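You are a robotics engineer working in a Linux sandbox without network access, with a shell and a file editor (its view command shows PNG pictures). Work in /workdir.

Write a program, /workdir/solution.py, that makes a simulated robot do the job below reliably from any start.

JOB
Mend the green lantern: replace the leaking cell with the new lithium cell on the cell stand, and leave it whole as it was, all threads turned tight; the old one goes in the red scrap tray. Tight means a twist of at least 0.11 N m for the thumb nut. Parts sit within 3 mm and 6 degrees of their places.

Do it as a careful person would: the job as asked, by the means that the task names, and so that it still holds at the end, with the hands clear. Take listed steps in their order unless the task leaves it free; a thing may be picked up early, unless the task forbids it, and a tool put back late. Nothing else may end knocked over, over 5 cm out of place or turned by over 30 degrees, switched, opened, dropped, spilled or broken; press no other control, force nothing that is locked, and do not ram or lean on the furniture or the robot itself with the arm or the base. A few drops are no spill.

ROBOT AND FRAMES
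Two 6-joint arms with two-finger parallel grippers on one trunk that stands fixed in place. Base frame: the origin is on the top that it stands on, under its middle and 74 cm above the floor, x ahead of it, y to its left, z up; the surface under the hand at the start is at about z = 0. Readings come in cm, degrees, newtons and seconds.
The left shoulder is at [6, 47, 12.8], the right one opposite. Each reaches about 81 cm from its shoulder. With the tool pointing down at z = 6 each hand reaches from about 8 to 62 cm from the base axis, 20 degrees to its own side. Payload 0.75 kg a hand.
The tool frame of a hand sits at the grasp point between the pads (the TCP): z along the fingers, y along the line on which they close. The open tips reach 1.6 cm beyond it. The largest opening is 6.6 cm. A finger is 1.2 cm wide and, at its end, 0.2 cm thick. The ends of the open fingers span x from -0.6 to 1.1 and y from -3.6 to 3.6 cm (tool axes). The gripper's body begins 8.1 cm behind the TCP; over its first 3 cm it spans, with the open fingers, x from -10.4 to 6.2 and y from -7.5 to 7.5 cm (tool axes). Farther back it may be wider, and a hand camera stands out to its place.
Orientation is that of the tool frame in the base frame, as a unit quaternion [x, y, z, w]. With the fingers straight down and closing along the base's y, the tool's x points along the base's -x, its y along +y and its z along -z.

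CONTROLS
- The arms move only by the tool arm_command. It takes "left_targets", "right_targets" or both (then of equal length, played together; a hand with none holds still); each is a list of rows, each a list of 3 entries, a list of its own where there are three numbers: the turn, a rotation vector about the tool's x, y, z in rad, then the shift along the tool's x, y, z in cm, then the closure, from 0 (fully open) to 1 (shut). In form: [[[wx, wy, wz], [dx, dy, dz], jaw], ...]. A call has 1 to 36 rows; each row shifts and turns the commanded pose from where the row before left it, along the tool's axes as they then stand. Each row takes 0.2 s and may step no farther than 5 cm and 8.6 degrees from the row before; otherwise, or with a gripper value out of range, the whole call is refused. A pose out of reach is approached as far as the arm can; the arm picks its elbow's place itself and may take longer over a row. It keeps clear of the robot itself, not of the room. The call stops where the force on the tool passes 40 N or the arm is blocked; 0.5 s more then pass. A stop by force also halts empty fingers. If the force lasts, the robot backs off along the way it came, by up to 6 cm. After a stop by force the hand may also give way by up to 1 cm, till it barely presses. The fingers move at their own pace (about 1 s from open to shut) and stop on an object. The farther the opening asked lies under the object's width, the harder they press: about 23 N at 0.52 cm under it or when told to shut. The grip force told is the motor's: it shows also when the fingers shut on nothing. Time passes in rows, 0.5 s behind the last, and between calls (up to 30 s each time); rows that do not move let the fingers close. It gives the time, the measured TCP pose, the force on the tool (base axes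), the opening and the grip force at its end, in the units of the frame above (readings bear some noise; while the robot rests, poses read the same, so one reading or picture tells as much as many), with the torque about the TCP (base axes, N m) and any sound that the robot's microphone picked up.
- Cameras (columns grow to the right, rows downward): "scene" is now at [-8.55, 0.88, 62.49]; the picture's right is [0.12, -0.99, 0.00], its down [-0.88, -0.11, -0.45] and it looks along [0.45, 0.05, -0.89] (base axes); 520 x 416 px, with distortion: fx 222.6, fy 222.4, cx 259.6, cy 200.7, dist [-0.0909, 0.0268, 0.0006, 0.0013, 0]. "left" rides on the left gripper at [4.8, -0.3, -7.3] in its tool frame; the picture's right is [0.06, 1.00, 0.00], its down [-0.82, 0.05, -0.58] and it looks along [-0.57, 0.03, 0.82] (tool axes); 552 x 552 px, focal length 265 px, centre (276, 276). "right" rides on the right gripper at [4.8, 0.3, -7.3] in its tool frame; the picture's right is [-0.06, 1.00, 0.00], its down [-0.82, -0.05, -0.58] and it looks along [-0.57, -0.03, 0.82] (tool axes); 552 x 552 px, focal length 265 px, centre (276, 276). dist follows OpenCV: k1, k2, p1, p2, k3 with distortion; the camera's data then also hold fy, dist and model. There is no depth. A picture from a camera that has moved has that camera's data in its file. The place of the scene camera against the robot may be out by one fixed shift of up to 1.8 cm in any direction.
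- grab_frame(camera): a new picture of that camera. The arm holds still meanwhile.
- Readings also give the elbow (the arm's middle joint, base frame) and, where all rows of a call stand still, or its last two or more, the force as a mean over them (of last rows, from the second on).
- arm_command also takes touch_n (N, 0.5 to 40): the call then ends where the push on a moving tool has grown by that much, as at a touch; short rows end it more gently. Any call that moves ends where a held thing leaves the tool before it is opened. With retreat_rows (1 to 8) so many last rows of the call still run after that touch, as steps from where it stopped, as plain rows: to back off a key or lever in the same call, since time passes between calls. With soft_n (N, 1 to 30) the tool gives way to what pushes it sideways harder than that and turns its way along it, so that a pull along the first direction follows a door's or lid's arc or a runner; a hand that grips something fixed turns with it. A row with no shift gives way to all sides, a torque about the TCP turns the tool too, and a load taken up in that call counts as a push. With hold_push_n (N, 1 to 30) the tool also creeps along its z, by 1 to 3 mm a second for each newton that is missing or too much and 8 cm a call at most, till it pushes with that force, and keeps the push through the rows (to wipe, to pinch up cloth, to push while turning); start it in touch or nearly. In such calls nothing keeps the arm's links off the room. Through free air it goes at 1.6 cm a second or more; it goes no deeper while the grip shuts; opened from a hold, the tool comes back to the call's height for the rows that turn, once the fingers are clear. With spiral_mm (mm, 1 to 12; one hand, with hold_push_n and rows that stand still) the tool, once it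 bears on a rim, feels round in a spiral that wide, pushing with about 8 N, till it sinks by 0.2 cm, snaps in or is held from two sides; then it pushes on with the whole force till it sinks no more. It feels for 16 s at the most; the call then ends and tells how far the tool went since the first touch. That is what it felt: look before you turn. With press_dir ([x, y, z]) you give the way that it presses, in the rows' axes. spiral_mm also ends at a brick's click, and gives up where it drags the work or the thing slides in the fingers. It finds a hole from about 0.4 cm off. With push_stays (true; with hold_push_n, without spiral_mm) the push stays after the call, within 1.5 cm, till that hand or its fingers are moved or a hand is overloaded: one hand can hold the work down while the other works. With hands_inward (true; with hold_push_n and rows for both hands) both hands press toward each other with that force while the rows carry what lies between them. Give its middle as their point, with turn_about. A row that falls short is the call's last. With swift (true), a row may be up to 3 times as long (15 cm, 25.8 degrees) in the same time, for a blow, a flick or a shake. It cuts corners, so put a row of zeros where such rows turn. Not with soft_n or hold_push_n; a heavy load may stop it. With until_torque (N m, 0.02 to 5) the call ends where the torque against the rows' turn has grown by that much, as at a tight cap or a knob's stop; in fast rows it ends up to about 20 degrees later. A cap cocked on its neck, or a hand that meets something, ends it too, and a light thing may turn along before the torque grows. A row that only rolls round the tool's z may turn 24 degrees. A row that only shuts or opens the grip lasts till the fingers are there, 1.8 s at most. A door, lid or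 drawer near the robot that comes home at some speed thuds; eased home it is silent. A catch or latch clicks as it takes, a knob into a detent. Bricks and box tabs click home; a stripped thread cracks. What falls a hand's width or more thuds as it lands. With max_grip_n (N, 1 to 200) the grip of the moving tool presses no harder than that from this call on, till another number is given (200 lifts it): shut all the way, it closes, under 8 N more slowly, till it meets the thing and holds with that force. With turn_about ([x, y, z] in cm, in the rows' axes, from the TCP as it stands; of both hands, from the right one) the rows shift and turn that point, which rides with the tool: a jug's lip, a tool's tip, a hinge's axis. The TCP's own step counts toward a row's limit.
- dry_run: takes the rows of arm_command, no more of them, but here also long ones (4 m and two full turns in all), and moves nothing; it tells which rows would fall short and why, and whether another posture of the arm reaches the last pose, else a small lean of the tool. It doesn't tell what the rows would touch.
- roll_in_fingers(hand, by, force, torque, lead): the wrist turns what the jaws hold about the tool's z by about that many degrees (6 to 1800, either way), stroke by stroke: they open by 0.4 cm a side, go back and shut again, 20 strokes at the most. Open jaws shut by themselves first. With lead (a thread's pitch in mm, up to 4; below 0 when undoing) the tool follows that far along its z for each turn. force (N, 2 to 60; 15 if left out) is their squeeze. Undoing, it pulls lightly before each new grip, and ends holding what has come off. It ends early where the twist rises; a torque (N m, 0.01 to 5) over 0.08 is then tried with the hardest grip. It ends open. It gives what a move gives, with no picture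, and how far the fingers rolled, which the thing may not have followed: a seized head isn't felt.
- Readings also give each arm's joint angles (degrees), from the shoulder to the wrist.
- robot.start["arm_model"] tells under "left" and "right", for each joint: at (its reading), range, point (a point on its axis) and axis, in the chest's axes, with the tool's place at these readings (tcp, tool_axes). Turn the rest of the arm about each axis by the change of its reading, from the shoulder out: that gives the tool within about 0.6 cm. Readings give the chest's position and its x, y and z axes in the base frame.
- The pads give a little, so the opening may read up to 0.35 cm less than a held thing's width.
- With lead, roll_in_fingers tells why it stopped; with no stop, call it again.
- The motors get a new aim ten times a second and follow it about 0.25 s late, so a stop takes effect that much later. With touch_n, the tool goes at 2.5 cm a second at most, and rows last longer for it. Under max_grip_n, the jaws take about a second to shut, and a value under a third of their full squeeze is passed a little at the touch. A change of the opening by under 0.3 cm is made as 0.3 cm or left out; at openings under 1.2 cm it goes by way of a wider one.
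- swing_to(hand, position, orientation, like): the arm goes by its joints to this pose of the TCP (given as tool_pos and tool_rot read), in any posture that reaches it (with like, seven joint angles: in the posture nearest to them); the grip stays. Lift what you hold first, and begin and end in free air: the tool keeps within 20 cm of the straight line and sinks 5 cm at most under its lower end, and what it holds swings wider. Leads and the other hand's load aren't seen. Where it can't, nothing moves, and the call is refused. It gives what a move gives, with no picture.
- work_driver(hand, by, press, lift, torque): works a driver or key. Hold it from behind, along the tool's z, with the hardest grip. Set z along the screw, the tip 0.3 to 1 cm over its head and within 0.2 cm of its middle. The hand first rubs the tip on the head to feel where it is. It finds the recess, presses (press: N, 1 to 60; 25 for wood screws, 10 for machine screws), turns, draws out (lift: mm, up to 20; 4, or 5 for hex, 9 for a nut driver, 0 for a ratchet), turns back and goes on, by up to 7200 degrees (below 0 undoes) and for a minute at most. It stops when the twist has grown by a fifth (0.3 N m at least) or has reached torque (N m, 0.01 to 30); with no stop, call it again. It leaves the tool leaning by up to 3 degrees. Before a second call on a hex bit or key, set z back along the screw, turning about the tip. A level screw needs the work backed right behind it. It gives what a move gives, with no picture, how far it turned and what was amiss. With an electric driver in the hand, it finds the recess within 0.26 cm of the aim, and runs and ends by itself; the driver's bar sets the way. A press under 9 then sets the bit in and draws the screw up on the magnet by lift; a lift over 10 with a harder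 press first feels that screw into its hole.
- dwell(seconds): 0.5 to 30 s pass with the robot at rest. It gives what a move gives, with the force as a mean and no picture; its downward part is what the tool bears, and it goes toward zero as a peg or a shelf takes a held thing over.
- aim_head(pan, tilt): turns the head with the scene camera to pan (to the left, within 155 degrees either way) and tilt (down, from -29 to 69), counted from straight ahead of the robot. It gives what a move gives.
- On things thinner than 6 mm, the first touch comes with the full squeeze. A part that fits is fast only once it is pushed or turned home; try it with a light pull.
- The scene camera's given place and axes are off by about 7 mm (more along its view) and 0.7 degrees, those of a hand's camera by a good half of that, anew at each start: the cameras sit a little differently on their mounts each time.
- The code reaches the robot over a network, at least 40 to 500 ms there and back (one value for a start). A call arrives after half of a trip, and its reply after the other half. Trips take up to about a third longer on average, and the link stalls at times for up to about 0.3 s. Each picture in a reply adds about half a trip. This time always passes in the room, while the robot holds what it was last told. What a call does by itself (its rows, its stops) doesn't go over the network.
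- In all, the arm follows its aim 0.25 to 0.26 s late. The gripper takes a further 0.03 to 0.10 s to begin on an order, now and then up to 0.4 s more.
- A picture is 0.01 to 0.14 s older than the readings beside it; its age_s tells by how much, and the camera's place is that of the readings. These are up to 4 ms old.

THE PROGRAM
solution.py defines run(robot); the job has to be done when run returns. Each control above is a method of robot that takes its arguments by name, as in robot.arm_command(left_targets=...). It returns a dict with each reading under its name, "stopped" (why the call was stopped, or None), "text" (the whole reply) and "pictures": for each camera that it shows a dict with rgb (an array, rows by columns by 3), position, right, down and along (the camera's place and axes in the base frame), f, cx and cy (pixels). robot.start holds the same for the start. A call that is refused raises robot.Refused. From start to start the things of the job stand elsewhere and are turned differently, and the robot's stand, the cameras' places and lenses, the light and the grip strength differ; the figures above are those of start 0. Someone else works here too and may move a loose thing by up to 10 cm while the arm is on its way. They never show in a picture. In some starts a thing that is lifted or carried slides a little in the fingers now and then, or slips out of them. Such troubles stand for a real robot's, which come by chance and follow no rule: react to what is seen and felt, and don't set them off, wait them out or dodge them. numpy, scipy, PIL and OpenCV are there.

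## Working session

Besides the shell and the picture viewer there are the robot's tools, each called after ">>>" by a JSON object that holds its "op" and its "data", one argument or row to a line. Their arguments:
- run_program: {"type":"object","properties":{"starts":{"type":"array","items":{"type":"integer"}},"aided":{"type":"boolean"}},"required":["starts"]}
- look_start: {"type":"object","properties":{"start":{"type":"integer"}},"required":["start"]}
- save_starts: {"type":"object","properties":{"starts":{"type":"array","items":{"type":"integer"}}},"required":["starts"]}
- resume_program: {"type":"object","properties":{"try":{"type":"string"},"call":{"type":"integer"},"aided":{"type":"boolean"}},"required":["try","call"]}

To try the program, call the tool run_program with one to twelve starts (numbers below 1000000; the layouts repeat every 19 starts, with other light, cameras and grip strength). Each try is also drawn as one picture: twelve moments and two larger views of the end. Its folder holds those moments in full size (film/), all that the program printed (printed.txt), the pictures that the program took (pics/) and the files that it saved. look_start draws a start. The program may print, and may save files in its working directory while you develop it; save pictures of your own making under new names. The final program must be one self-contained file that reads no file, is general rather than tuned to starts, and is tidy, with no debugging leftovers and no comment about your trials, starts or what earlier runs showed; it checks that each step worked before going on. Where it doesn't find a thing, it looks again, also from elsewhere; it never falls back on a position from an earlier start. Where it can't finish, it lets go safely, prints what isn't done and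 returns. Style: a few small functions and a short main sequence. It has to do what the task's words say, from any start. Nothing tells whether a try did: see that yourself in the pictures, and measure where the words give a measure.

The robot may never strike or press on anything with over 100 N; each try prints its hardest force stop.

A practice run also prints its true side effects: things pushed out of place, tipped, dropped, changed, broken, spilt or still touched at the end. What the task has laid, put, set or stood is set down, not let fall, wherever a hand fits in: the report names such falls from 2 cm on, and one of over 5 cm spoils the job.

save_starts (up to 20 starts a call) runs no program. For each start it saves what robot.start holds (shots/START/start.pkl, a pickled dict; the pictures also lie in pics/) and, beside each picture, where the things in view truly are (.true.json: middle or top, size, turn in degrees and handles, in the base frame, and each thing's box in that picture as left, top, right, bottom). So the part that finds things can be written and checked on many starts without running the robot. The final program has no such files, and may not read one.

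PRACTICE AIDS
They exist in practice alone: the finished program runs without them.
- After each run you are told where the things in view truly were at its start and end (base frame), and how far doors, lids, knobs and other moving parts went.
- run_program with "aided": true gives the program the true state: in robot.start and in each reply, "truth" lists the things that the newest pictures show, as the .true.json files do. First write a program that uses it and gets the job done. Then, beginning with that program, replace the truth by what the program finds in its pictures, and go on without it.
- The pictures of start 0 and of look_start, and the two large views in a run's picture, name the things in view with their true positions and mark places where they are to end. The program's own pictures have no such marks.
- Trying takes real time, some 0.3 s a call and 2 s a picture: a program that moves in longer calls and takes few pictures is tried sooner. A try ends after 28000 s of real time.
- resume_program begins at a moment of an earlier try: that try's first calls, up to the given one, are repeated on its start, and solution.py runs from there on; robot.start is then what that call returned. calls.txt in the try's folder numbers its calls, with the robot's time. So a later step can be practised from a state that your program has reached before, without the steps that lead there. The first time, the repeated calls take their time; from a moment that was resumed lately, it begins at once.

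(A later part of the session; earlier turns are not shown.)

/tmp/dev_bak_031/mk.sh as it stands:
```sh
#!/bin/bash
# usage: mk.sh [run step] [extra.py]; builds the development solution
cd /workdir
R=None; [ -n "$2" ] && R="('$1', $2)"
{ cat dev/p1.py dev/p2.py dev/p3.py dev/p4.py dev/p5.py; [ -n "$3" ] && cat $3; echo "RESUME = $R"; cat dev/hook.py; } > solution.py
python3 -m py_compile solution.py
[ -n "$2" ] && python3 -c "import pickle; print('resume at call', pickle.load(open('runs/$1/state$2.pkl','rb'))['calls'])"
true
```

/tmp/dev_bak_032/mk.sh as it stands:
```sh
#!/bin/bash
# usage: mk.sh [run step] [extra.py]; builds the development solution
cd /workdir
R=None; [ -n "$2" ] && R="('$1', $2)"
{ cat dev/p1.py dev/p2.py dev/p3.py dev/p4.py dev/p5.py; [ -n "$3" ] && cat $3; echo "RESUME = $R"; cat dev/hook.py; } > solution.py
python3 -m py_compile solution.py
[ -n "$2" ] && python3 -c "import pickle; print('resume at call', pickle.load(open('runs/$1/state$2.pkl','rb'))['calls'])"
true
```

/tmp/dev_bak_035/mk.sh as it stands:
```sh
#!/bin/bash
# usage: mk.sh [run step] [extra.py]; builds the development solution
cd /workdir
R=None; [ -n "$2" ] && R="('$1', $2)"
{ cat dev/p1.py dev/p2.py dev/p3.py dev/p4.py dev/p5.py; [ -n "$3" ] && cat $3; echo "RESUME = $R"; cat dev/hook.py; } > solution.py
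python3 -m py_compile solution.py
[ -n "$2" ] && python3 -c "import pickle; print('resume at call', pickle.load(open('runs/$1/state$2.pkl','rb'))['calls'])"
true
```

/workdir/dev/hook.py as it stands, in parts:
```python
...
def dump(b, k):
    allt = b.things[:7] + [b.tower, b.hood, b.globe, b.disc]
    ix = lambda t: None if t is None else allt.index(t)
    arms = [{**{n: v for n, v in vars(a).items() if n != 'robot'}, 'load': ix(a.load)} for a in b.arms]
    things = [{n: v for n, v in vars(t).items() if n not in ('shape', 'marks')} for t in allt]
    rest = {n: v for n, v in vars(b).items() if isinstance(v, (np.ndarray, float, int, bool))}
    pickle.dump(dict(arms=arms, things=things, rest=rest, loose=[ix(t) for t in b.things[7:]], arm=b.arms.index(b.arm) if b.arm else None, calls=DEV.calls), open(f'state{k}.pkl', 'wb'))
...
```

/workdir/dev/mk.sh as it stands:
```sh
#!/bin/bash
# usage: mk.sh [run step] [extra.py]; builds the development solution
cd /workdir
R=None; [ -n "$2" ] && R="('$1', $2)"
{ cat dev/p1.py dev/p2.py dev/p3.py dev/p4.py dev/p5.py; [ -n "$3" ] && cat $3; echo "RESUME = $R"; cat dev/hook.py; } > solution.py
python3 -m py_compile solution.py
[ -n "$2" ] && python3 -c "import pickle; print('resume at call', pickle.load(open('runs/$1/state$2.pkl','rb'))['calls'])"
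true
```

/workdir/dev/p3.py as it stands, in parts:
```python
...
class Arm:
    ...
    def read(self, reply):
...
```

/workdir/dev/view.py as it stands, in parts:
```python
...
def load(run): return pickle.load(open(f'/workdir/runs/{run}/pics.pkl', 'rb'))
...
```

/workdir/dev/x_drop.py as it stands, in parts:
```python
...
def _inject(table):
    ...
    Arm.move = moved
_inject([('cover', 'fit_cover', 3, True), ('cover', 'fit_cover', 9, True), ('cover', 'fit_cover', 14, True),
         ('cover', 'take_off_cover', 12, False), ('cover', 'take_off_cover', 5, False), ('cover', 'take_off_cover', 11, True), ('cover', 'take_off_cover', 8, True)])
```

```bash
cd /workdir && python3 - <<'EOF'
s=open('dev/x_drop.py').read()
i=s.index('_inject([')
open('dev/x_drop_cells.py','w').write(s[:i]+'''_inject([('leaking cell', 'scrap_old_cell', 7, True), ('leaking cell', 'scrap_old_cell', 12, True), ('leaking cell', 'scrap_old_cell', 12, False),
         ('new cell', 'fit_new_cell', 6, True), ('new cell', 'fit_new_cell', 14, True), ('new cell', 'fit_new_cell', 12, False), ('new cell', 'fit_new_cell', 6.5, False)])
''')
EOF
dev/mk.sh "" "" dev/x_drop_cells.py && tail -c 300 dev/x_drop_cells.py
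```

```text
cell', 'scrap_old_cell', 7, True), ('leaking cell', 'scrap_old_cell', 12, True), ('leaking cell', 'scrap_old_cell', 12, False),
         ('new cell', 'fit_new_cell', 6, True), ('new cell', 'fit_new_cell', 14, True), ('new cell', 'fit_new_cell', 12, False), ('new cell', 'fit_new_cell', 6.5, False)])
```

>>> {"op": "run_program", "data": {
  "starts": [88,89,90,91,92,93,94,95,96,97],
  "aided": true
}}

```text
start 88: the program ran to its end; ended at 0 s after 0 calls; force stops 0; side effects: none; picture: runs/037_start88/film.png
truly, at the start (base frame, cm): lantern base middle [17.3, 12.8, 7.6], turned -78.0 degrees; lithium cell middle [39.8, 10.1, 3.3], turned -3.0 degrees; cell cover middle [17.3, 12.8, 5.9], turned -78.0 degrees; reflector disc middle [17.3, 12.8, 8.1], turned -78.0 degrees; lantern globe middle [17.3, 12.8, 10.1], turned -78.0 degrees; lantern hood middle [17.3, 12.8, 13.0], turned -78.0 degrees; thumb nut middle [17.3, 12.8, 14.8], turned -78.0 degrees; red scrap tray top [32.7, -1.5, 0.4], turned -173.0 degrees; cell stand middle [32.0, 30.0, 1.0], turned -90.0 degrees; light bulb middle [25.0, -43.0, 2.9], turned -8.0 degrees; travel adapter middle [45.0, 17.0, 2.3], turned -82.0 degrees
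truly, at the end (base frame, cm): lantern base middle [17.3, 12.8, 7.6], turned -78.0 degrees; lithium cell middle [39.8, 10.1, 3.3], turned -3.0 degrees; cell cover middle [17.3, 12.8, 5.9], turned -78.0 degrees; reflector disc middle [17.3, 12.8, 8.1], turned -78.0 degrees; lantern globe middle [17.3, 12.8, 10.1], turned -78.0 degrees; lantern hood middle [17.3, 12.8, 13.0], turned -78.0 degrees; thumb nut middle [17.3, 12.8, 14.8], turned -78.0 degrees; red scrap tray top [32.7, -1.5, 0.4], turned -173.0 degrees; cell stand middle [32.0, 30.0, 1.0], turned -90.0 degrees; light bulb middle [25.0, -43.0, 2.9], turned -8.0 degrees; travel adapter middle [45.0, 17.0, 2.3], turned -82.0 degrees
pkl', 'wb'))
    ~~~~~~~~~~~^^^^^^^^^^^^^^^^^^^^^^^^^^^^^^^^^^^^^^^^^^^^^^^^^^^^^^^^^^^^^^^^^^^^^^^^^^^^^^^^^^^^^^^^^^^^^^^^^^^^^^^^^^^^^^^^^^^^^^^^^^^^^^^^^^^^^^^^^^^^^^^^^^^^^^^^^^^^^^^^^^^^^^^^^^
_pickle.PicklingError: Can't pickle <class '<run_path>.Solid'>: import of module '<run_path>' failed

start 89: the program ran to its end; ended at 0 s after 0 calls; force stops 0; side effects: none; picture: runs/037_start89/film.png
truly, at the start (base frame, cm): lantern base middle [30.8, 2.8, 7.6], turned -128.0 degrees; lithium cell middle [44.8, -4.2, 3.3], turned 69.0 degrees; cell cover middle [30.8, 2.8, 5.9], turned -128.0 degrees; reflector disc middle [30.8, 2.8, 8.1], turned -128.0 degrees; diode tower middle [30.8, 2.8, 10.3], turned -128.0 degrees; lantern globe middle [30.8, 2.8, 10.1], turned -128.0 degrees; lantern hood middle [30.8, 2.8, 13.0], turned -128.0 degrees; thumb nut middle [30.8, 2.8, 14.8], turned -128.0 degrees; red scrap tray top [32.5, -30.0, 0.4], turned -90.0 degrees; cell stand middle [32.0, 20.0, 1.0], turned -90.0 degrees; travel adapter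 middle [45.0, 7.0, 2.3], turned -82.0 degrees; scrap tray middle [32.5, -30.0, 1.4], turned -90.0 degrees; leaflet middle [61.1, -1.0, 13.3], turned -84.0 degrees
truly, at the end (base frame, cm): lantern base middle [30.8, 2.8, 7.6], turned -128.0 degrees; lithium cell middle [44.8, -4.2, 3.3], turned 69.0 degrees; cell cover middle [30.8, 2.8, 5.9], turned -128.0 degrees; reflector disc middle [30.8, 2.8, 8.1], turned -128.0 degrees; diode tower middle [30.8, 2.8, 10.3], turned -128.0 degrees; lantern globe middle [30.8, 2.8, 10.1], turned -128.0 degrees; lantern hood middle [30.8, 2.8, 13.0], turned -128.0 degrees; thumb nut middle [30.8, 2.8, 14.8], turned -128.0 degrees; red scrap tray top [32.5, -30.0, 0.4], turned -90.0 degrees; cell stand middle [32.0, 20.0, 1.0], turned -90.0 degrees; travel adapter middle [45.0, 7.0, 2.3], turned -82.0 degrees; scrap tray middle [32.5, -30.0, 1.4], turned -90.0 degrees; leaflet middle [61.1, -1.0, 13.3], turned -84.0 degrees
pkl', 'wb'))
    ~~~~~~~~~~~^^^^^^^^^^^^^^^^^^^^^^^^^^^^^^^^^^^^^^^^^^^^^^^^^^^^^^^^^^^^^^^^^^^^^^^^^^^^^^^^^^^^^^^^^^^^^^^^^^^^^^^^^^^^^^^^^^^^^^^^^^^^^^^^^^^^^^^^^^^^^^^^^^^^^^^^^^^^^^^^^^^^^^^^^^
_pickle.PicklingError: Can't pickle <class '<run_path>.Solid'>: import of module '<run_path>' failed

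start 90: the program ran to its end; ended at 0 s after 0 calls; force stops 0; side effects: none; picture: runs/037_start90/film.png
truly, at the start (base frame, cm): lantern base middle [35.7, 7.1, 7.6], turned -67.0 degrees; lithium cell middle [17.3, 1.6, 3.3], turned 140.0 degrees; cell cover middle [35.7, 7.1, 5.9], turned -67.0 degrees; reflector disc middle [35.7, 7.1, 8.1], turned -67.0 degrees; diode tower middle [35.7, 7.1, 10.3], turned -67.0 degrees; lantern globe middle [35.7, 7.1, 10.1], turned -67.0 degrees; lantern hood middle [35.7, 7.1, 13.0], turned -67.0 degrees; thumb nut middle [35.7, 7.1, 14.8], turned -67.0 degrees; red scrap tray top [40.0, -7.7, 0.4], turned 14.0 degrees; cell stand middle [32.0, 20.0, 1.0], turned -90.0 degrees; scrap tray middle [40.0, -7.7, 1.4], turned 14.0 degrees; travel adapter middle [45.0, 7.0, 2.3], turned -82.0 degrees; leaflet middle [60.9, 3.3, 13.3], turned -87.0 degrees
truly, at the end (base frame, cm): lantern base middle [35.7, 7.1, 7.6], turned -67.0 degrees; lithium cell middle [17.3, 1.6, 3.3], turned 140.0 degrees; cell cover middle [35.7, 7.1, 5.9], turned -67.0 degrees; reflector disc middle [35.7, 7.1, 8.1], turned -67.0 degrees; diode tower middle [35.7, 7.1, 10.3], turned -67.0 degrees; lantern globe middle [35.7, 7.1, 10.1], turned -67.0 degrees; lantern hood middle [35.7, 7.1, 13.0], turned -67.0 degrees; thumb nut middle [35.7, 7.1, 14.8], turned -67.0 degrees; red scrap tray top [40.0, -7.7, 0.4], turned 14.0 degrees; cell stand middle [32.0, 20.0, 1.0], turned -90.0 degrees; scrap tray middle [40.0, -7.7, 1.4], turned 14.0 degrees; travel adapter middle [45.0, 7.0, 2.3], turned -82.0 degrees; leaflet middle [60.9, 3.3, 13.3], turned -87.0 degrees
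pkl', 'wb'))
    ~~~~~~~~~~~^^^^^^^^^^^^^^^^^^^^^^^^^^^^^^^^^^^^^^^^^^^^^^^^^^^^^^^^^^^^^^^^^^^^^^^^^^^^^^^^^^^^^^^^^^^^^^^^^^^^^^^^^^^^^^^^^^^^^^^^^^^^^^^^^^^^^^^^^^^^^^^^^^^^^^^^^^^^^^^^^^^^^^^^^^
_pickle.PicklingError: Can't pickle <class '<run_path>.Solid'>: import of module '<run_path>' failed

start 91: the program ran to its end; ended at 0 s after 0 calls; force stops 0; side effects: none; picture: runs/037_start91/film.png
truly, at the start (base frame, cm): lantern base middle [30.8, 0.1, 7.6], turned -109.0 degrees; lithium cell middle [19.9, 1.0, 3.3], turned -175.0 degrees; cell cover middle [30.8, 0.1, 5.9], turned -109.0 degrees; reflector disc middle [30.8, 0.1, 8.1], turned -109.0 degrees; diode tower middle [30.8, 0.1, 10.3], turned -109.0 degrees; lantern globe middle [30.8, 0.1, 10.1], turned -109.0 degrees; lantern hood middle [30.8, 0.1, 13.0], turned -109.0 degrees; thumb nut middle [30.8, 0.1, 14.8], turned -109.0 degrees; red scrap tray top [27.5, -35.0, 0.4], turned -90.0 degrees; cell stand middle [27.0, 15.0, 1.0], turned -90.0 degrees; travel adapter middle [40.0, 2.0, 2.3], turned -82.0 degrees; scrap tray middle [27.5, -35.0, 1.4], turned -90.0 degrees; leaflet middle [54.8, -13.1, 13.3], turned -90.0 degrees
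truly, at the end (base frame, cm): lantern base middle [30.8, 0.1, 7.6], turned -109.0 degrees; lithium cell middle [19.9, 1.0, 3.3], turned -175.0 degrees; cell cover middle [30.8, 0.1, 5.9], turned -109.0 degrees; reflector disc middle [30.8, 0.1, 8.1], turned -109.0 degrees; diode tower middle [30.8, 0.1, 10.3], turned -109.0 degrees; lantern globe middle [30.8, 0.1, 10.1], turned -109.0 degrees; lantern hood middle [30.8, 0.1, 13.0], turned -109.0 degrees; thumb nut middle [30.8, 0.1, 14.8], turned -109.0 degrees; red scrap tray top [27.5, -35.0, 0.4], turned -90.0 degrees; cell stand middle [27.0, 15.0, 1.0], turned -90.0 degrees; travel adapter middle [40.0, 2.0, 2.3], turned -82.0 degrees; scrap tray middle [27.5, -35.0, 1.4], turned -90.0 degrees; leaflet middle [54.8, -13.1, 13.3], turned -90.0 degrees
pkl', 'wb'))
    ~~~~~~~~~~~^^^^^^^^^^^^^^^^^^^^^^^^^^^^^^^^^^^^^^^^^^^^^^^^^^^^^^^^^^^^^^^^^^^^^^^^^^^^^^^^^^^^^^^^^^^^^^^^^^^^^^^^^^^^^^^^^^^^^^^^^^^^^^^^^^^^^^^^^^^^^^^^^^^^^^^^^^^^^^^^^^^^^^^^^^
_pickle.PicklingError: Can't pickle <class '<run_path>.Solid'>: import of module '<run_path>' failed

start 92: the program ran to its end; ended at 0 s after 0 calls; force stops 0; side effects: none; picture: runs/037_start92/film.png
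truly, at the start (base frame, cm): lantern base middle [43.6, 20.2, 7.6], turned -57.0 degrees; lithium cell middle [22.8, 3.9, 3.3], turned -50.0 degrees; cell cover middle [43.6, 20.2, 5.9], turned -57.0 degrees; reflector disc middle [43.6, 20.2, 8.1], turned -57.0 degrees; diode tower middle [43.6, 20.2, 10.3], turned -57.0 degrees; lantern globe middle [43.6, 20.2, 10.1], turned -57.0 degrees; lantern hood middle [43.6, 20.2, 13.0], turned -57.0 degrees; thumb nut middle [43.6, 20.2, 14.8], turned -57.0 degrees; red scrap tray top [31.8, -13.3, 0.4], turned -139.0 degrees; light bulb middle [25.0, -58.0, 2.9], turned -8.0 degrees; cell stand middle [32.0, 15.0, 1.0], turned -90.0 degrees; travel adapter middle [45.0, 2.0, 2.3], turned -82.0 degrees
truly, at the end (base frame, cm): lantern base middle [43.6, 20.2, 7.6], turned -57.0 degrees; lithium cell middle [22.8, 3.9, 3.3], turned -50.0 degrees; cell cover middle [43.6, 20.2, 5.9], turned -57.0 degrees; reflector disc middle [43.6, 20.2, 8.1], turned -57.0 degrees; diode tower middle [43.6, 20.2, 10.3], turned -57.0 degrees; lantern globe middle [43.6, 20.2, 10.1], turned -57.0 degrees; lantern hood middle [43.6, 20.2, 13.0], turned -57.0 degrees; thumb nut middle [43.6, 20.2, 14.8], turned -57.0 degrees; red scrap tray top [31.8, -13.3, 0.4], turned -139.0 degrees; light bulb middle [25.0, -58.0, 2.9], turned -8.0 degrees; cell stand middle [32.0, 15.0, 1.0], turned -90.0 degrees; travel adapter middle [45.0, 2.0, 2.3], turned -82.0 degrees
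pkl', 'wb'))
    ~~~~~~~~~~~^^^^^^^^^^^^^^^^^^^^^^^^^^^^^^^^^^^^^^^^^^^^^^^^^^^^^^^^^^^^^^^^^^^^^^^^^^^^^^^^^^^^^^^^^^^^^^^^^^^^^^^^^^^^^^^^^^^^^^^^^^^^^^^^^^^^^^^^^^^^^^^^^^^^^^^^^^^^^^^^^^^^^^^^^^
_pickle.PicklingError: Can't pickle <class '<run_path>.Solid'>: import of module '<run_path>' failed

start 93: the program ran to its end; ended at 0 s after 0 calls; force stops 0; side effects: none; picture: runs/037_start93/film.png
truly, at the start (base frame, cm): lantern base middle [16.0, 15.0, 7.6], turned -48.0 degrees; lithium cell middle [38.8, 9.2, 3.3], turned -141.0 degrees; cell cover middle [16.0, 15.0, 5.9], turned -48.0 degrees; reflector disc middle [16.0, 15.0, 8.1], turned -48.0 degrees; lantern globe middle [16.0, 15.0, 10.1], turned -48.0 degrees; lantern hood middle [16.0, 15.0, 13.0], turned -48.0 degrees; thumb nut middle [16.0, 15.0, 14.8], turned -48.0 degrees; red scrap tray top [25.4, -5.0, 0.4], turned -7.0 degrees; light bulb middle [25.0, -58.0, 2.9], turned -8.0 degrees; cell stand middle [32.0, 15.0, 1.0], turned -90.0 degrees
truly, at the end (base frame, cm): lantern base middle [16.0, 15.0, 7.6], turned -48.0 degrees; lithium cell middle [38.8, 9.2, 3.3], turned -141.0 degrees; cell cover middle [16.0, 15.0, 5.9], turned -48.0 degrees; reflector disc middle [16.0, 15.0, 8.1], turned -48.0 degrees; lantern globe middle [16.0, 15.0, 10.1], turned -48.0 degrees; lantern hood middle [16.0, 15.0, 13.0], turned -48.0 degrees; thumb nut middle [16.0, 15.0, 14.8], turned -48.0 degrees; red scrap tray top [25.4, -5.0, 0.4], turned -7.0 degrees; light bulb middle [25.0, -58.0, 2.9], turned -8.0 degrees; cell stand middle [32.0, 15.0, 1.0], turned -90.0 degrees
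pkl', 'wb'))
    ~~~~~~~~~~~^^^^^^^^^^^^^^^^^^^^^^^^^^^^^^^^^^^^^^^^^^^^^^^^^^^^^^^^^^^^^^^^^^^^^^^^^^^^^^^^^^^^^^^^^^^^^^^^^^^^^^^^^^^^^^^^^^^^^^^^^^^^^^^^^^^^^^^^^^^^^^^^^^^^^^^^^^^^^^^^^^^^^^^^^^
_pickle.PicklingError: Can't pickle <class '<run_path>.Solid'>: import of module '<run_path>' failed

start 94: the program ran to its end; ended at 0 s after 0 calls; force stops 0; side effects: none; picture: runs/037_start94/film.png
truly, at the start (base frame, cm): lantern base middle [42.3, -8.7, 7.6], turned -20.0 degrees; lithium cell middle [32.0, 4.7, 3.3], turned -142.0 degrees; cell cover middle [42.3, -8.7, 5.9], turned -20.0 degrees; reflector disc middle [42.3, -8.7, 8.1], turned -20.0 degrees; diode tower middle [42.3, -8.7, 10.3], turned -20.0 degrees; lantern globe middle [42.3, -8.7, 10.1], turned -20.0 degrees; lantern hood middle [42.3, -8.7, 13.0], turned -20.0 degrees; thumb nut middle [42.3, -8.7, 14.8], turned -20.0 degrees; red scrap tray top [32.5, -30.0, 0.4], turned -90.0 degrees; scrap tray middle [32.5, -30.0, 1.4], turned -90.0 degrees; travel adapter middle [45.0, 7.0, 2.3], turned -82.0 degrees; cell stand middle [32.0, 20.0, 1.0], turned -90.0 degrees; light bulb middle [25.0, -53.0, 2.9], turned -8.0 degrees; leaflet middle [62.4, 3.3, 13.3], turned -92.0 degrees
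truly, at the end (base frame, cm): lantern base middle [42.3, -8.7, 7.6], turned -20.0 degrees; lithium cell middle [32.0, 4.7, 3.3], turned -142.0 degrees; cell cover middle [42.3, -8.7, 5.9], turned -20.0 degrees; reflector disc middle [42.3, -8.7, 8.1], turned -20.0 degrees; diode tower middle [42.3, -8.7, 10.3], turned -20.0 degrees; lantern globe middle [42.3, -8.7, 10.1], turned -20.0 degrees; lantern hood middle [42.3, -8.7, 13.0], turned -20.0 degrees; thumb nut middle [42.3, -8.7, 14.8], turned -20.0 degrees; red scrap tray top [32.5, -30.0, 0.4], turned -90.0 degrees; scrap tray middle [32.5, -30.0, 1.4], turned -90.0 degrees; travel adapter middle [45.0, 7.0, 2.3], turned -82.0 degrees; cell stand middle [32.0, 20.0, 1.0], turned -90.0 degrees; light bulb middle [25.0, -53.0, 2.9], turned -8.0 degrees; leaflet middle [62.4, 3.3, 13.3], turned -92.0 degrees
pkl', 'wb'))
    ~~~~~~~~~~~^^^^^^^^^^^^^^^^^^^^^^^^^^^^^^^^^^^^^^^^^^^^^^^^^^^^^^^^^^^^^^^^^^^^^^^^^^^^^^^^^^^^^^^^^^^^^^^^^^^^^^^^^^^^^^^^^^^^^^^^^^^^^^^^^^^^^^^^^^^^^^^^^^^^^^^^^^^^^^^^^^^^^^^^^^
_pickle.PicklingError: Can't pickle <class '<run_path>.Solid'>: import of module '<run_path>' failed

start 95: the program ran to its end; ended at 0 s after 0 calls; force stops 0; side effects: none; picture: runs/037_start95/film.png
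truly, at the start (base frame, cm): lantern base middle [29.8, 1.1, 7.6], turned -91.0 degrees; lithium cell middle [32.4, 14.2, 3.3], turned -135.0 degrees; cell cover middle [29.8, 1.1, 5.9], turned -91.0 degrees; reflector disc middle [29.8, 1.1, 8.1], turned -91.0 degrees; lantern globe middle [29.8, 1.1, 10.1], turned -91.0 degrees; lantern hood middle [29.8, 1.1, 13.0], turned -91.0 degrees; thumb nut middle [29.8, 1.1, 14.8], turned -91.0 degrees; red scrap tray top [32.5, -25.0, 0.4], turned -90.0 degrees; travel adapter middle [45.0, 12.0, 2.3], turned -82.0 degrees; cell stand middle [32.0, 25.0, 1.0], turned -90.0 degrees; scrap tray middle [32.5, -25.0, 1.4], turned -90.0 degrees; leaflet middle [63.1, -7.1, 13.3], turned -91.0 degrees
truly, at the end (base frame, cm): lantern base middle [29.8, 1.1, 7.6], turned -91.0 degrees; lithium cell middle [32.4, 14.2, 3.3], turned -135.0 degrees; cell cover middle [29.8, 1.1, 5.9], turned -91.0 degrees; reflector disc middle [29.8, 1.1, 8.1], turned -91.0 degrees; lantern globe middle [29.8, 1.1, 10.1], turned -91.0 degrees; lantern hood middle [29.8, 1.1, 13.0], turned -91.0 degrees; thumb nut middle [29.8, 1.1, 14.8], turned -91.0 degrees; red scrap tray top [32.5, -25.0, 0.4], turned -90.0 degrees; travel adapter middle [45.0, 12.0, 2.3], turned -82.0 degrees; cell stand middle [32.0, 25.0, 1.0], turned -90.0 degrees; scrap tray middle [32.5, -25.0, 1.4], turned -90.0 degrees; leaflet middle [63.1, -7.1, 13.3], turned -91.0 degrees
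pkl', 'wb'))
    ~~~~~~~~~~~^^^^^^^^^^^^^^^^^^^^^^^^^^^^^^^^^^^^^^^^^^^^^^^^^^^^^^^^^^^^^^^^^^^^^^^^^^^^^^^^^^^^^^^^^^^^^^^^^^^^^^^^^^^^^^^^^^^^^^^^^^^^^^^^^^^^^^^^^^^^^^^^^^^^^^^^^^^^^^^^^^^^^^^^^^
_pickle.PicklingError: Can't pickle <class '<run_path>.Solid'>: import of module '<run_path>' failed

start 96: the program ran to its end; ended at 0 s after 0 calls; force stops 0; side effects: none; picture: runs/037_start96/film.png
truly, at the start (base frame, cm): lantern base middle [26.8, 8.4, 7.6], turned -51.0 degrees; lithium cell middle [24.6, 18.1, 3.3], turned -48.0 degrees; cell cover middle [26.8, 8.4, 5.9], turned -51.0 degrees; reflector disc middle [26.8, 8.4, 8.1], turned -51.0 degrees; lantern globe middle [26.8, 8.4, 10.1], turned -51.0 degrees; lantern hood middle [26.8, 8.4, 13.0], turned -51.0 degrees; thumb nut middle [26.8, 8.4, 14.8], turned -51.0 degrees; red scrap tray top [34.0, -9.5, 0.4], turned 58.0 degrees; scrap tray middle [34.0, -9.5, 1.4], turned 58.0 degrees; cell stand middle [32.0, 25.0, 1.0], turned -90.0 degrees; travel adapter middle [45.0, 12.0, 2.3], turned -82.0 degrees; leaflet middle [60.3, 11.9, 13.3], turned -86.0 degrees
truly, at the end (base frame, cm): lantern base middle [26.8, 8.4, 7.6], turned -51.0 degrees; lithium cell middle [24.6, 18.1, 3.3], turned -48.0 degrees; cell cover middle [26.8, 8.4, 5.9], turned -51.0 degrees; reflector disc middle [26.8, 8.4, 8.1], turned -51.0 degrees; lantern globe middle [26.8, 8.4, 10.1], turned -51.0 degrees; lantern hood middle [26.8, 8.4, 13.0], turned -51.0 degrees; thumb nut middle [26.8, 8.4, 14.8], turned -51.0 degrees; red scrap tray top [34.0, -9.5, 0.4], turned 58.0 degrees; scrap tray middle [34.0, -9.5, 1.4], turned 58.0 degrees; cell stand middle [32.0, 25.0, 1.0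], turned -90.0 degrees; travel adapter middle [45.0, 12.0, 2.3], turned -82.0 degrees; leaflet middle [60.3, 11.9, 13.3], turned -86.0 degrees
pkl', 'wb'))
    ~~~~~~~~~~~^^^^^^^^^^^^^^^^^^^^^^^^^^^^^^^^^^^^^^^^^^^^^^^^^^^^^^^^^^^^^^^^^^^^^^^^^^^^^^^^^^^^^^^^^^^^^^^^^^^^^^^^^^^^^^^^^^^^^^^^^^^^^^^^^^^^^^^^^^^^^^^^^^^^^^^^^^^^^^^^^^^^^^^^^^
_pickle.PicklingError: Can't pickle <class '<run_path>.Solid'>: import of module '<run_path>' failed

start 97: the program ran to its end; ended at 0 s after 0 calls; force stops 0; side effects: none; picture: runs/037_start97/film.png
truly, at the start (base frame, cm): lantern base middle [32.6, 1.9, 7.6], turned -78.0 degrees; lithium cell middle [28.1, 12.1, 3.3], turned -43.0 degrees; cell cover middle [32.6, 1.9, 5.9], turned -78.0 degrees; reflector disc middle [32.6, 1.9, 8.1], turned -78.0 degrees; diode tower middle [32.6, 1.9, 10.3], turned -78.0 degrees; lantern globe middle [32.6, 1.9, 10.1], turned -78.0 degrees; lantern hood middle [32.6, 1.9, 13.0], turned -78.0 degrees; thumb nut middle [32.6, 1.9, 14.8], turned -78.0 degrees; red scrap tray top [32.5, -25.0, 0.4], turned -90.0 degrees; cell stand middle [32.0, 25.0, 1.0], turned -90.0 degrees; travel adapter middle [45.0, 12.0, 2.3], turned -82.0 degrees; scrap tray middle [32.5, -25.0, 1.4], turned -90.0 degrees; leaflet middle [60.2, -3.1, 13.3], turned -89.0 degrees; light bulb middle [25.0, -48.0, 2.9], turned -8.0 degrees
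truly, at the end (base frame, cm): lantern base middle [32.6, 1.9, 7.6], turned -78.0 degrees; lithium cell middle [28.1, 12.1, 3.3], turned -43.0 degrees; cell cover middle [32.6, 1.9, 5.9], turned -78.0 degrees; reflector disc middle [32.6, 1.9, 8.1], turned -78.0 degrees; diode tower middle [32.6, 1.9, 10.3], turned -78.0 degrees; lantern globe middle [32.6, 1.9, 10.1], turned -78.0 degrees; lantern hood middle [32.6, 1.9, 13.0], turned -78.0 degrees; thumb nut middle [32.6, 1.9, 14.8], turned -78.0 degrees; red scrap tray top [32.5, -25.0, 0.4], turned -90.0 degrees; cell stand middle [32.0, 25.0, 1.0], turned -90.0 degrees; travel adapter middle [45.0, 12.0, 2.3], turned -82.0 degrees; scrap tray middle [32.5, -25.0, 1.4], turned -90.0 degrees; leaflet middle [60.2, -3.1, 13.3], turned -89.0 degrees; light bulb middle [25.0, -48.0, 2.9], turned -8.0 degrees
pkl', 'wb'))
    ~~~~~~~~~~~^^^^^^^^^^^^^^^^^^^^^^^^^^^^^^^^^^^^^^^^^^^^^^^^^^^^^^^^^^^^^^^^^^^^^^^^^^^^^^^^^^^^^^^^^^^^^^^^^^^^^^^^^^^^^^^^^^^^^^^^^^^^^^^^^^^^^^^^^^^^^^^^^^^^^^^^^^^^^^^^^^^^^^^^^^
_pickle.PicklingError: Can't pickle <class '<run_path>.Solid'>: import of module '<run_path>' failed
```

```bash
cd /workdir && sed -i "s/if n not in ('shape', 'marks')} for t in allt/if n not in ('shape', 'marks', 'forms')} for t in allt/" dev/hook.py && dev/mk.sh "" "" dev/x_drop_cells.py && grep -n "forms" dev/hook.py | cut -c1-150; python3 - <<'EOF'
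import runpy, pickle, glob, os
os.chdir('/tmp')
g = runpy.run_path('/workdir/solution.py')
class R: start = pickle.load(open(sorted(glob.glob('/workdir/shots/*/start.pkl'))[0],'rb'))
b = g['Bench'](R()); g['dump'](b, 0); print('ok')
EOF
```

```text
57:    things = [{n: v for n, v in vars(t).items() if n not in ('shape', 'marks', 'forms')} for t in allt]
ok
```

>>> {"op": "run_program", "data": {
  "starts": [88,89,90,91,92,93,94,95,96,97],
  "aided": true
}}

```text
start 88: the program ran to its end; ended at 1674 s after 808 calls; force stops 0; side effects: none; picture: runs/038_start88/film.png
truly, at the start (base frame, cm): lantern base middle [17.3, 12.8, 7.6], turned -78.0 degrees; lithium cell middle [39.8, 10.1, 3.3], turned -3.0 degrees; cell cover middle [17.3, 12.8, 5.9], turned -78.0 degrees; reflector disc middle [17.3, 12.8, 8.1], turned -78.0 degrees; lantern globe middle [17.3, 12.8, 10.1], turned -78.0 degrees; lantern hood middle [17.3, 12.8, 13.0], turned -78.0 degrees; thumb nut middle [17.3, 12.8, 14.8], turned -78.0 degrees; red scrap tray top [32.7, -1.5, 0.4], turned -173.0 degrees; cell stand middle [32.0, 30.0, 1.0], turned -90.0 degrees; light bulb middle [25.0, -43.0, 2.9], turned -8.0 degrees; travel adapter middle [45.0, 17.0, 2.3], turned -82.0 degrees
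truly, at the end (base frame, cm): lantern base middle [18.5, 11.1, 7.6], turned -86.0 degrees; cell cover middle [18.6, 11.1, 5.9], turned -86.0 degrees; reflector disc middle [18.5, 11.1, 8.1], turned -86.0 degrees; lantern globe middle [18.5, 11.1, 10.1], turned -86.0 degrees; lantern hood middle [18.5, 11.1, 13.0], turned -87.0 degrees; thumb nut middle [18.5, 11.1, 14.8], turned -149.0 degrees; leaking cell middle [30.4, -2.8, 3.7], turned 43.0 degrees; red scrap tray top [32.7, -1.5, 0.4], turned -173.0 degrees; light bulb middle [25.0, -43.0, 2.9], turned -8.0 degrees; cell stand middle [32.0, 30.0, 1.0], turned -90.0 degrees; travel adapter middle [45.0, 17.0, 2.3], turned -82.0 degrees
inject leaking cell scrap_old_cell 16.3 True
Trying to put the leaking cell in the tray: the leaking cell has slipped from the fingers.
  return _methods._mean(a, axis=axis, dtype=dtype,
  ret = um.true_divide(
  ret = ret.dtype.type(ret / rcount)
The lantern is mended.

start 89: the program ran to its end; ended at 1582 s after 801 calls; force stops 0; side effects: none; picture: runs/038_start89/film.png
truly, at the start (base frame, cm): lantern base middle [30.8, 2.8, 7.6], turned -128.0 degrees; lithium cell middle [44.8, -4.2, 3.3], turned 69.0 degrees; cell cover middle [30.8, 2.8, 5.9], turned -128.0 degrees; reflector disc middle [30.8, 2.8, 8.1], turned -128.0 degrees; diode tower middle [30.8, 2.8, 10.3], turned -128.0 degrees; lantern globe middle [30.8, 2.8, 10.1], turned -128.0 degrees; lantern hood middle [30.8, 2.8, 13.0], turned -128.0 degrees; thumb nut middle [30.8, 2.8, 14.8], turned -128.0 degrees; red scrap tray top [32.5, -30.0, 0.4], turned -90.0 degrees; cell stand middle [32.0, 20.0, 1.0], turned -90.0 degrees; travel adapter middle [45.0, 7.0, 2.3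], turned -82.0 degrees; scrap tray middle [32.5, -30.0, 1.4], turned -90.0 degrees; leaflet middle [61.1, -1.0, 13.3], turned -84.0 degrees
truly, at the end (base frame, cm): lantern base middle [30.7, 3.0, 7.6], turned -130.0 degrees; cell cover middle [30.7, 3.0, 5.9], turned -130.0 degrees; reflector disc middle [30.7, 3.1, 8.1], turned -130.0 degrees; lantern globe middle [30.7, 3.0, 10.1], turned -130.0 degrees; lantern hood middle [30.7, 3.0, 13.0], turned -130.0 degrees; thumb nut middle [30.7, 3.0, 14.8], turned -170.0 degrees; leaking cell middle [31.6, -33.0, 3.7], turned 54.0 degrees; red scrap tray top [32.5, -30.0, 0.4], turned -90.0 degrees; light bulb middle [25.0, -53.0, 2.9], turned -8.0 degrees; scrap tray middle [32.5, -30.0, 1.4], turned -90.0 degrees; cell stand middle [32.0, 20.0, 1.0], turned -90.0 degrees
inject new cell fit_new_cell 2.3 False
Trying to put the new cell in the lantern: the new cell has slipped from the fingers.
Trying to put the thumb nut on the rod: the thumb nut has moved.
The lantern is mended.

start 90: the program ran to its end; ended at 1762 s after 896 calls; force stops 0; side effects: none; picture: runs/038_start90/film.png
truly, at the start (base frame, cm): lantern base middle [35.7, 7.1, 7.6], turned -67.0 degrees; lithium cell middle [17.3, 1.6, 3.3], turned 140.0 degrees; cell cover middle [35.7, 7.1, 5.9], turned -67.0 degrees; reflector disc middle [35.7, 7.1, 8.1], turned -67.0 degrees; diode tower middle [35.7, 7.1, 10.3], turned -67.0 degrees; lantern globe middle [35.7, 7.1, 10.1], turned -67.0 degrees; lantern hood middle [35.7, 7.1, 13.0], turned -67.0 degrees; thumb nut middle [35.7, 7.1, 14.8], turned -67.0 degrees; red scrap tray top [40.0, -7.7, 0.4], turned 14.0 degrees; cell stand middle [32.0,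 20.0, 1.0], turned -90.0 degrees; scrap tray middle [40.0, -7.7, 1.4], turned 14.0 degrees; travel adapter middle [45.0, 7.0, 2.3], turned -82.0 degrees; leaflet middle [60.9, 3.3, 13.3], turned -87.0 degrees
truly, at the end (base frame, cm): lantern base middle [35.5, 7.2, 7.6], turned -66.0 degrees; cell cover middle [35.6, 7.2, 5.9], turned -66.0 degrees; reflector disc middle [35.6, 7.2, 8.1], turned -66.0 degrees; lantern globe middle [35.5, 7.1, 10.1], turned -70.0 degrees; lantern hood middle [35.6, 7.2, 13.0], turned -72.0 degrees; thumb nut middle [35.5, 7.2, 14.8], turned -139.0 degrees; leaking cell middle [37.4, -9.2, 3.7], turned 54.0 degrees; red scrap tray top [40.0, -7.7, 0.4], turned 14.0 degrees; light bulb middle [25.0, -53.0, 2.9], turned -8.0 degrees; cell stand middle [32.0, 20.0, 1.0], turned -90.0 degrees
inject new cell fit_new_cell 7.6 True
Trying to put the new cell in the lantern: the new cell has slipped from the fingers.
The lantern is mended.

start 91: the program ran to its end; ended at 1464 s after 750 calls; force stops 0; side effects: none; picture: runs/038_start91/film.png
truly, at the start (base frame, cm): lantern base middle [30.8, 0.1, 7.6], turned -109.0 degrees; lithium cell middle [19.9, 1.0, 3.3], turned -175.0 degrees; cell cover middle [30.8, 0.1, 5.9], turned -109.0 degrees; reflector disc middle [30.8, 0.1, 8.1], turned -109.0 degrees; diode tower middle [30.8, 0.1, 10.3], turned -109.0 degrees; lantern globe middle [30.8, 0.1, 10.1], turned -109.0 degrees; lantern hood middle [30.8, 0.1, 13.0], turned -109.0 degrees; thumb nut middle [30.8, 0.1, 14.8], turned -109.0 degrees; red scrap tray top [27.5, -35.0, 0.4], turned -90.0 degrees; cell stand middle [27.0, 15.0, 1.0], turned -90.0 degrees; travel adapter middle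 [40.0, 2.0, 2.3], turned -82.0 degrees; scrap tray middle [27.5, -35.0, 1.4], turned -90.0 degrees; leaflet middle [54.8, -13.1, 13.3], turned -90.0 degrees
truly, at the end (base frame, cm): lantern base middle [30.9, 0.1, 7.6], turned -110.0 degrees; lithium cell middle [30.2, -1.8, 3.8], turned 159.0 degrees; cell cover middle [30.9, 0.1, 5.9], turned -110.0 degrees; reflector disc middle [30.9, 0.1, 8.1], turned -110.0 degrees; lantern globe middle [30.9, 0.1, 10.1], turned -110.0 degrees; lantern hood middle [30.9, 0.1, 13.0], turned -110.0 degrees; thumb nut middle [30.9, 0.1, 14.8], turned -175.0 degrees; leaking cell middle [26.3, -38.0, 3.7], turned -156.0 degrees; red scrap tray top [27.6, -35.0, 0.4], turned -90.0 degrees; light bulb middle [20.0, -58.0, 2.9], turned -8.0 degrees; scrap tray middle [27.6, -35.0, 1.4], turned -90.0 degrees; cell stand middle [27.0, 15.0, 1.0], turned -90.0 degrees; leaflet middle [54.8, -13.1, 13.3], turned -90.0 degrees
inject new cell fit_new_cell 6.1 False
Trying to put the new cell in the lantern: the new cell has slipped from the fingers.
The lantern is mended.

start 92: the program ran to its end; ended at 1286 s after 682 calls; force stops 0; side effects: none; picture: runs/038_start92/film.png
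truly, at the start (base frame, cm): lantern base middle [43.6, 20.2, 7.6], turned -57.0 degrees; lithium cell middle [22.8, 3.9, 3.3], turned -50.0 degrees; cell cover middle [43.6, 20.2, 5.9], turned -57.0 degrees; reflector disc middle [43.6, 20.2, 8.1], turned -57.0 degrees; diode tower middle [43.6, 20.2, 10.3], turned -57.0 degrees; lantern globe middle [43.6, 20.2, 10.1], turned -57.0 degrees; lantern hood middle [43.6, 20.2, 13.0], turned -57.0 degrees; thumb nut middle [43.6, 20.2, 14.8], turned -57.0 degrees; red scrap tray top [31.8, -13.3, 0.4], turned -139.0 degrees; light bulb middle [25.0, -58.0, 2.9], turned -8.0 degrees; cell stand middle [32.0, 15.0, 1.0], turned -90.0 degrees; travel adapter middle [45.0, 2.0, 2.3], turned -82.0 degrees
truly, at the end (base frame, cm): lantern base middle [45.4, 19.8, 7.6], turned -58.0 degrees; cell cover middle [45.4, 19.7, 5.9], turned -58.0 degrees; reflector disc middle [45.5, 19.7, 8.1], turned -56.0 degrees; diode tower middle [45.5, 19.7, 10.2], turned -56.0 degrees; lantern globe middle [45.4, 19.6, 10.1], turned -58.0 degrees; lantern hood middle [45.4, 19.7, 13.0], turned -58.0 degrees; thumb nut middle [45.4, 19.8, 14.8], turned -175.0 degrees; leaking cell middle [30.3, -15.8, 3.7], turned 133.0 degrees; red scrap tray top [31.8, -13.3, 0.4], turned -139.0 degrees; light bulb middle [25.0, -58.0, 2.9], turned -8.0 degrees; scrap tray middle [31.8, -13.3, 1.4], turned -139.0 degrees; cell stand middle [32.0, 15.0, 1.0], turned -90.0 degrees; leaflet middle [61.1, -14.9, 13.3], turned -94.0 degrees
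inject leaking cell scrap_old_cell 2.0 False
Trying to put the leaking cell in the tray: the leaking cell has slipped from the fingers.
Trying to put the thumb nut on the rod: the thumb nut has moved.
The lantern is mended.

start 93: the program ran to its end; ended at 669 s after 336 calls; force stops 0; side effects: ln worn was dropped, not set down; leaking cell was let fall 7 cm into its place; picture: runs/038_start93/film.png
truly, at the start (base frame, cm): lantern base middle [16.0, 15.0, 7.6], turned -48.0 degrees; lithium cell middle [38.8, 9.2, 3.3], turned -141.0 degrees; cell cover middle [16.0, 15.0, 5.9], turned -48.0 degrees; reflector disc middle [16.0, 15.0, 8.1], turned -48.0 degrees; lantern globe middle [16.0, 15.0, 10.1], turned -48.0 degrees; lantern hood middle [16.0, 15.0, 13.0], turned -48.0 degrees; thumb nut middle [16.0, 15.0, 14.8], turned -48.0 degrees; red scrap tray top [25.4, -5.0, 0.4], turned -7.0 degrees; light bulb middle [25.0, -58.0, 2.9], turned -8.0 degrees; cell stand middle [32.0, 15.0, 1.0], turned -90.0 degrees
truly, at the end (base frame, cm): lantern base middle [15.9, 14.0, 7.6], turned -29.0 degrees; lithium cell middle [14.0, 15.0, 3.8], turned -29.0 degrees; lithium cell middle [38.8, 9.2, 3.3], turned -141.0 degrees; cell cover middle [29.5, 35.5, 1.7], turned -26.0 degrees; reflector disc middle [29.5, 35.5, 3.9], turned -26.0 degrees; lantern globe middle [29.5, 35.4, 5.9], turned -26.0 degrees; lantern hood middle [29.5, 35.5, 8.8], turned -26.0 degrees; thumb nut middle [23.3, 27.3, 0.8], turned -39.0 degrees; leaking cell middle [7.4, -0.7, 0.9], turned -31.0 degrees; red scrap tray top [25.4, -5.0, 0.4], turned -7.0 degrees; light bulb middle [25.0, -58.0, 2.9], turned -8.0 degrees; cell stand middle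 [32.0, 15.0, 1.0], turned -90.0 degrees
inject leaking cell scrap_old_cell 7.7 True
Trying to put the leaking cell in the tray: the leaking cell has slipped from the fingers.
Trying to put the leaking cell in the tray: the leaking cell has moved.
Trying to put the leaking cell in the tray: the leaking cell has moved.
Trying to put the leaking cell in the tray: the leaking cell has moved.
Trying to put the leaking cell in the tray: the leaking cell has moved.
Not done: put the leaking cell in the tray; put the new cell in the lantern; put the cover back with all that stands on it; put back what has come off the cover; put the thumb nut on the rod; turn the thumb nut tight; stand the lantern where it was.

start 94: the program ran to its end; ended at 2419 s after 1093 calls; force stops 0; side effects: none; picture: runs/038_start94/film.png
truly, at the start (base frame, cm): lantern base middle [42.3, -8.7, 7.6], turned -20.0 degrees; lithium cell middle [32.0, 4.7, 3.3], turned -142.0 degrees; cell cover middle [42.3, -8.7, 5.9], turned -20.0 degrees; reflector disc middle [42.3, -8.7, 8.1], turned -20.0 degrees; diode tower middle [42.3, -8.7, 10.3], turned -20.0 degrees; lantern globe middle [42.3, -8.7, 10.1], turned -20.0 degrees; lantern hood middle [42.3, -8.7, 13.0], turned -20.0 degrees; thumb nut middle [42.3, -8.7, 14.8], turned -20.0 degrees; red scrap tray top [32.5, -30.0, 0.4], turned -90.0 degrees; scrap tray middle [32.5, -30.0, 1.4], turned -90.0 degrees; travel adapter middle [45.0, 7.0, 2.3], turned -82.0 degrees; cell stand middle [32.0, 20.0, 1.0], turned -90.0 degrees; light bulb middle [25.0, -53.0, 2.9], turned -8.0 degrees; leaflet middle [62.4, 3.3, 13.3], turned -92.0 degrees
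truly, at the end (base frame, cm): lantern base middle [42.4, -8.6, 7.6], turned -21.0 degrees; lithium cell middle [44.5, -9.3, 3.8], turned -73.0 degrees; cell cover middle [42.4, -8.6, 5.9], turned -20.0 degrees; reflector disc middle [42.5, -8.6, 8.1], turned -21.0 degrees; diode tower middle [42.5, -8.6, 10.2], turned -22.0 degrees; lantern globe middle [42.4, -8.6, 10.1], turned -22.0 degrees; lantern hood middle [42.4, -8.5, 13.0], turned -22.0 degrees; thumb nut middle [42.4, -8.6, 14.8], turned -114.0 degrees; leaking cell middle [31.2, -33.0, 3.7], turned -151.0 degrees; red scrap tray top [32.5, -30.0, 0.4], turned -90.0 degrees; light bulb middle [25.0, -53.0, 2.9], turned -8.0 degrees; scrap tray middle [32.5, -30.0, 1.4], turned -90.0 degrees; cell stand middle [32.0, 20.0, 1.0], turned -90.0 degrees
inject new cell fit_new_cell 7.9 False
Trying to put the new cell in the lantern: the new cell has slipped from the fingers.
Trying to put the new cell in the lantern: something is in the way of the right hand.
Trying to put the new cell in the lantern: the new cell has moved.
Trying to put the new cell in the lantern: the new cell has slipped from the fingers.
The lantern is mended.

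start 95: the program ran to its end; ended at 1873 s after 834 calls; force stops 0; side effects: none; picture: runs/038_start95/film.png
truly, at the start (base frame, cm): lantern base middle [29.8, 1.1, 7.6], turned -91.0 degrees; lithium cell middle [32.4, 14.2, 3.3], turned -135.0 degrees; cell cover middle [29.8, 1.1, 5.9], turned -91.0 degrees; reflector disc middle [29.8, 1.1, 8.1], turned -91.0 degrees; lantern globe middle [29.8, 1.1, 10.1], turned -91.0 degrees; lantern hood middle [29.8, 1.1, 13.0], turned -91.0 degrees; thumb nut middle [29.8, 1.1, 14.8], turned -91.0 degrees; red scrap tray top [32.5, -25.0, 0.4], turned -90.0 degrees; travel adapter middle [45.0, 12.0, 2.3], turned -82.0 degrees; cell stand middle [32.0, 25.0, 1.0], turned -90.0 degrees; scrap tray middle [32.5, -25.0, 1.4], turned -90.0 degrees; leaflet middle [63.1, -7.1, 13.3], turned -91.0 degrees
truly, at the end (base frame, cm): lantern base middle [29.7, 1.3, 7.6], turned -91.0 degrees; cell cover middle [29.7, 1.3, 5.9], turned -91.0 degrees; reflector disc middle [29.7, 1.3, 8.1], turned -91.0 degrees; lantern globe middle [29.7, 1.3, 10.1], turned -91.0 degrees; lantern hood middle [29.7, 1.3, 13.0], turned -91.0 degrees; thumb nut middle [29.7, 1.3, 14.8], turned -165.0 degrees; leaking cell middle [31.5, -27.8, 3.7], turned 38.0 degrees; red scrap tray top [32.5, -25.0, 0.4], turned -90.0 degrees; light bulb middle [25.0, -48.0, 2.9], turned -8.0 degrees; cell stand middle [32.0, 25.0, 1.0], turned -90.0 degrees; scrap tray middle [32.5, -25.0, 1.4], turned -90.0 degrees; travel adapter middle [45.0, 12.0, 2.3], turned -82.0 degrees
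inject leaking cell scrap_old_cell 16.6 True
Trying to put the leaking cell in the tray: the leaking cell has slipped from the fingers.
The lantern is mended.

start 96: the program ran to its end; ended at 1791 s after 859 calls; force stops 0; side effects: none; picture: runs/038_start96/film.png
truly, at the start (base frame, cm): lantern base middle [26.8, 8.4, 7.6], turned -51.0 degrees; lithium cell middle [24.6, 18.1, 3.3], turned -48.0 degrees; cell cover middle [26.8, 8.4, 5.9], turned -51.0 degrees; reflector disc middle [26.8, 8.4, 8.1], turned -51.0 degrees; lantern globe middle [26.8, 8.4, 10.1], turned -51.0 degrees; lantern hood middle [26.8, 8.4, 13.0], turned -51.0 degrees; thumb nut middle [26.8, 8.4, 14.8], turned -51.0 degrees; red scrap tray top [34.0, -9.5, 0.4], turned 58.0 degrees; scrap tray middle [34.0, -9.5, 1.4], turned 58.0 degrees; cell stand middle [32.0, 25.0, 1.0], turned -90.0 degrees; travel adapter middle [45.0, 12.0, 2.3], turned -82.0 degrees; leaflet middle [60.3, 11.9, 13.3], turned -86.0 degrees
truly, at the end (base frame, cm): lantern base middle [26.9, 8.5, 7.6], turned -51.0 degrees; cell cover middle [26.9, 8.4, 5.9], turned -51.0 degrees; reflector disc middle [26.8, 8.4, 8.1], turned -51.0 degrees; lantern globe middle [26.8, 8.4, 10.1], turned -51.0 degrees; lantern hood middle [26.8, 8.4, 13.0], turned -52.0 degrees; thumb nut middle [26.9, 8.5, 14.8], turned -139.0 degrees; leaking cell middle [31.7, -11.4, 3.7], turned 78.0 degrees; red scrap tray top [34.0, -9.5, 0.4], turned 58.0 degrees; light bulb middle [25.0, -48.0, 2.9], turned -8.0 degrees; cell stand middle [32.0, 25.0, 1.0], turned -90.0 degrees; travel adapter middle [45.0, 12.0, 2.3], turned -82.0 degrees; scrap tray middle [34.0, -9.5, 1.4], turned 58.0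 degrees
inject new cell fit_new_cell 16.3 True
Trying to put the new cell in the lantern: the new cell has slipped from the fingers.
  return _methods._mean(a, axis=axis, dtype=dtype,
  ret = um.true_divide(
  ret = ret.dtype.type(ret / rcount)
The lantern is mended.

start 97: the program ran to its end; ended at 2131 s after 954 calls; force stops 0; side effects: none; picture: runs/038_start97/film.png
truly, at the start (base frame, cm): lantern base middle [32.6, 1.9, 7.6], turned -78.0 degrees; lithium cell middle [28.1, 12.1, 3.3], turned -43.0 degrees; cell cover middle [32.6, 1.9, 5.9], turned -78.0 degrees; reflector disc middle [32.6, 1.9, 8.1], turned -78.0 degrees; diode tower middle [32.6, 1.9, 10.3], turned -78.0 degrees; lantern globe middle [32.6, 1.9, 10.1], turned -78.0 degrees; lantern hood middle [32.6, 1.9, 13.0], turned -78.0 degrees; thumb nut middle [32.6, 1.9, 14.8], turned -78.0 degrees; red scrap tray top [32.5, -25.0, 0.4], turned -90.0 degrees; cell stand middle [32.0, 25.0, 1.0], turned -90.0 degrees; travel adapter middle [45.0, 12.0, 2.3], turned -82.0 degrees; scrap tray middle [32.5, -25.0, 1.4], turned -90.0 degrees; leaflet middle [60.2, -3.1, 13.3], turned -89.0 degrees; light bulb middle [25.0, -48.0, 2.9], turned -8.0 degrees
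truly, at the end (base frame, cm): lantern base middle [32.5, 1.7, 7.6], turned -78.0 degrees; cell cover middle [32.5, 1.8, 5.9], turned -78.0 degrees; reflector disc middle [32.6, 1.8, 8.1], turned -79.0 degrees; lantern globe middle [32.6, 1.8, 10.1], turned -79.0 degrees; lantern hood middle [32.6, 1.8, 13.0], turned -80.0 degrees; thumb nut middle [32.5, 1.7, 14.8], turned -147.0 degrees; leaking cell middle [32.1, -27.8, 3.7], turned 35.0 degrees; red scrap tray top [32.5, -25.0, 0.4], turned -90.0 degrees; light bulb middle [25.0, -48.0, 2.9], turned -8.0 degrees; cell stand middle [32.0, 25.0, 1.0], turned -90.0 degrees; scrap tray middle [32.5, -25.0, 1.4], turned -90.0 degrees; travel adapter middle [45.0, 12.0, 2.3], turned -82.0 degrees
inject leaking cell scrap_old_cell 16.5 True
Trying to put the leaking cell in the tray: the leaking cell has slipped from the fingers.
Trying to put the leaking cell in the tray: the leaking cell has moved.
Trying to put the leaking cell in the tray: the leaking cell has moved.
Trying to put the leaking cell in the tray: the leaking cell has moved.
The lantern is mended.
```

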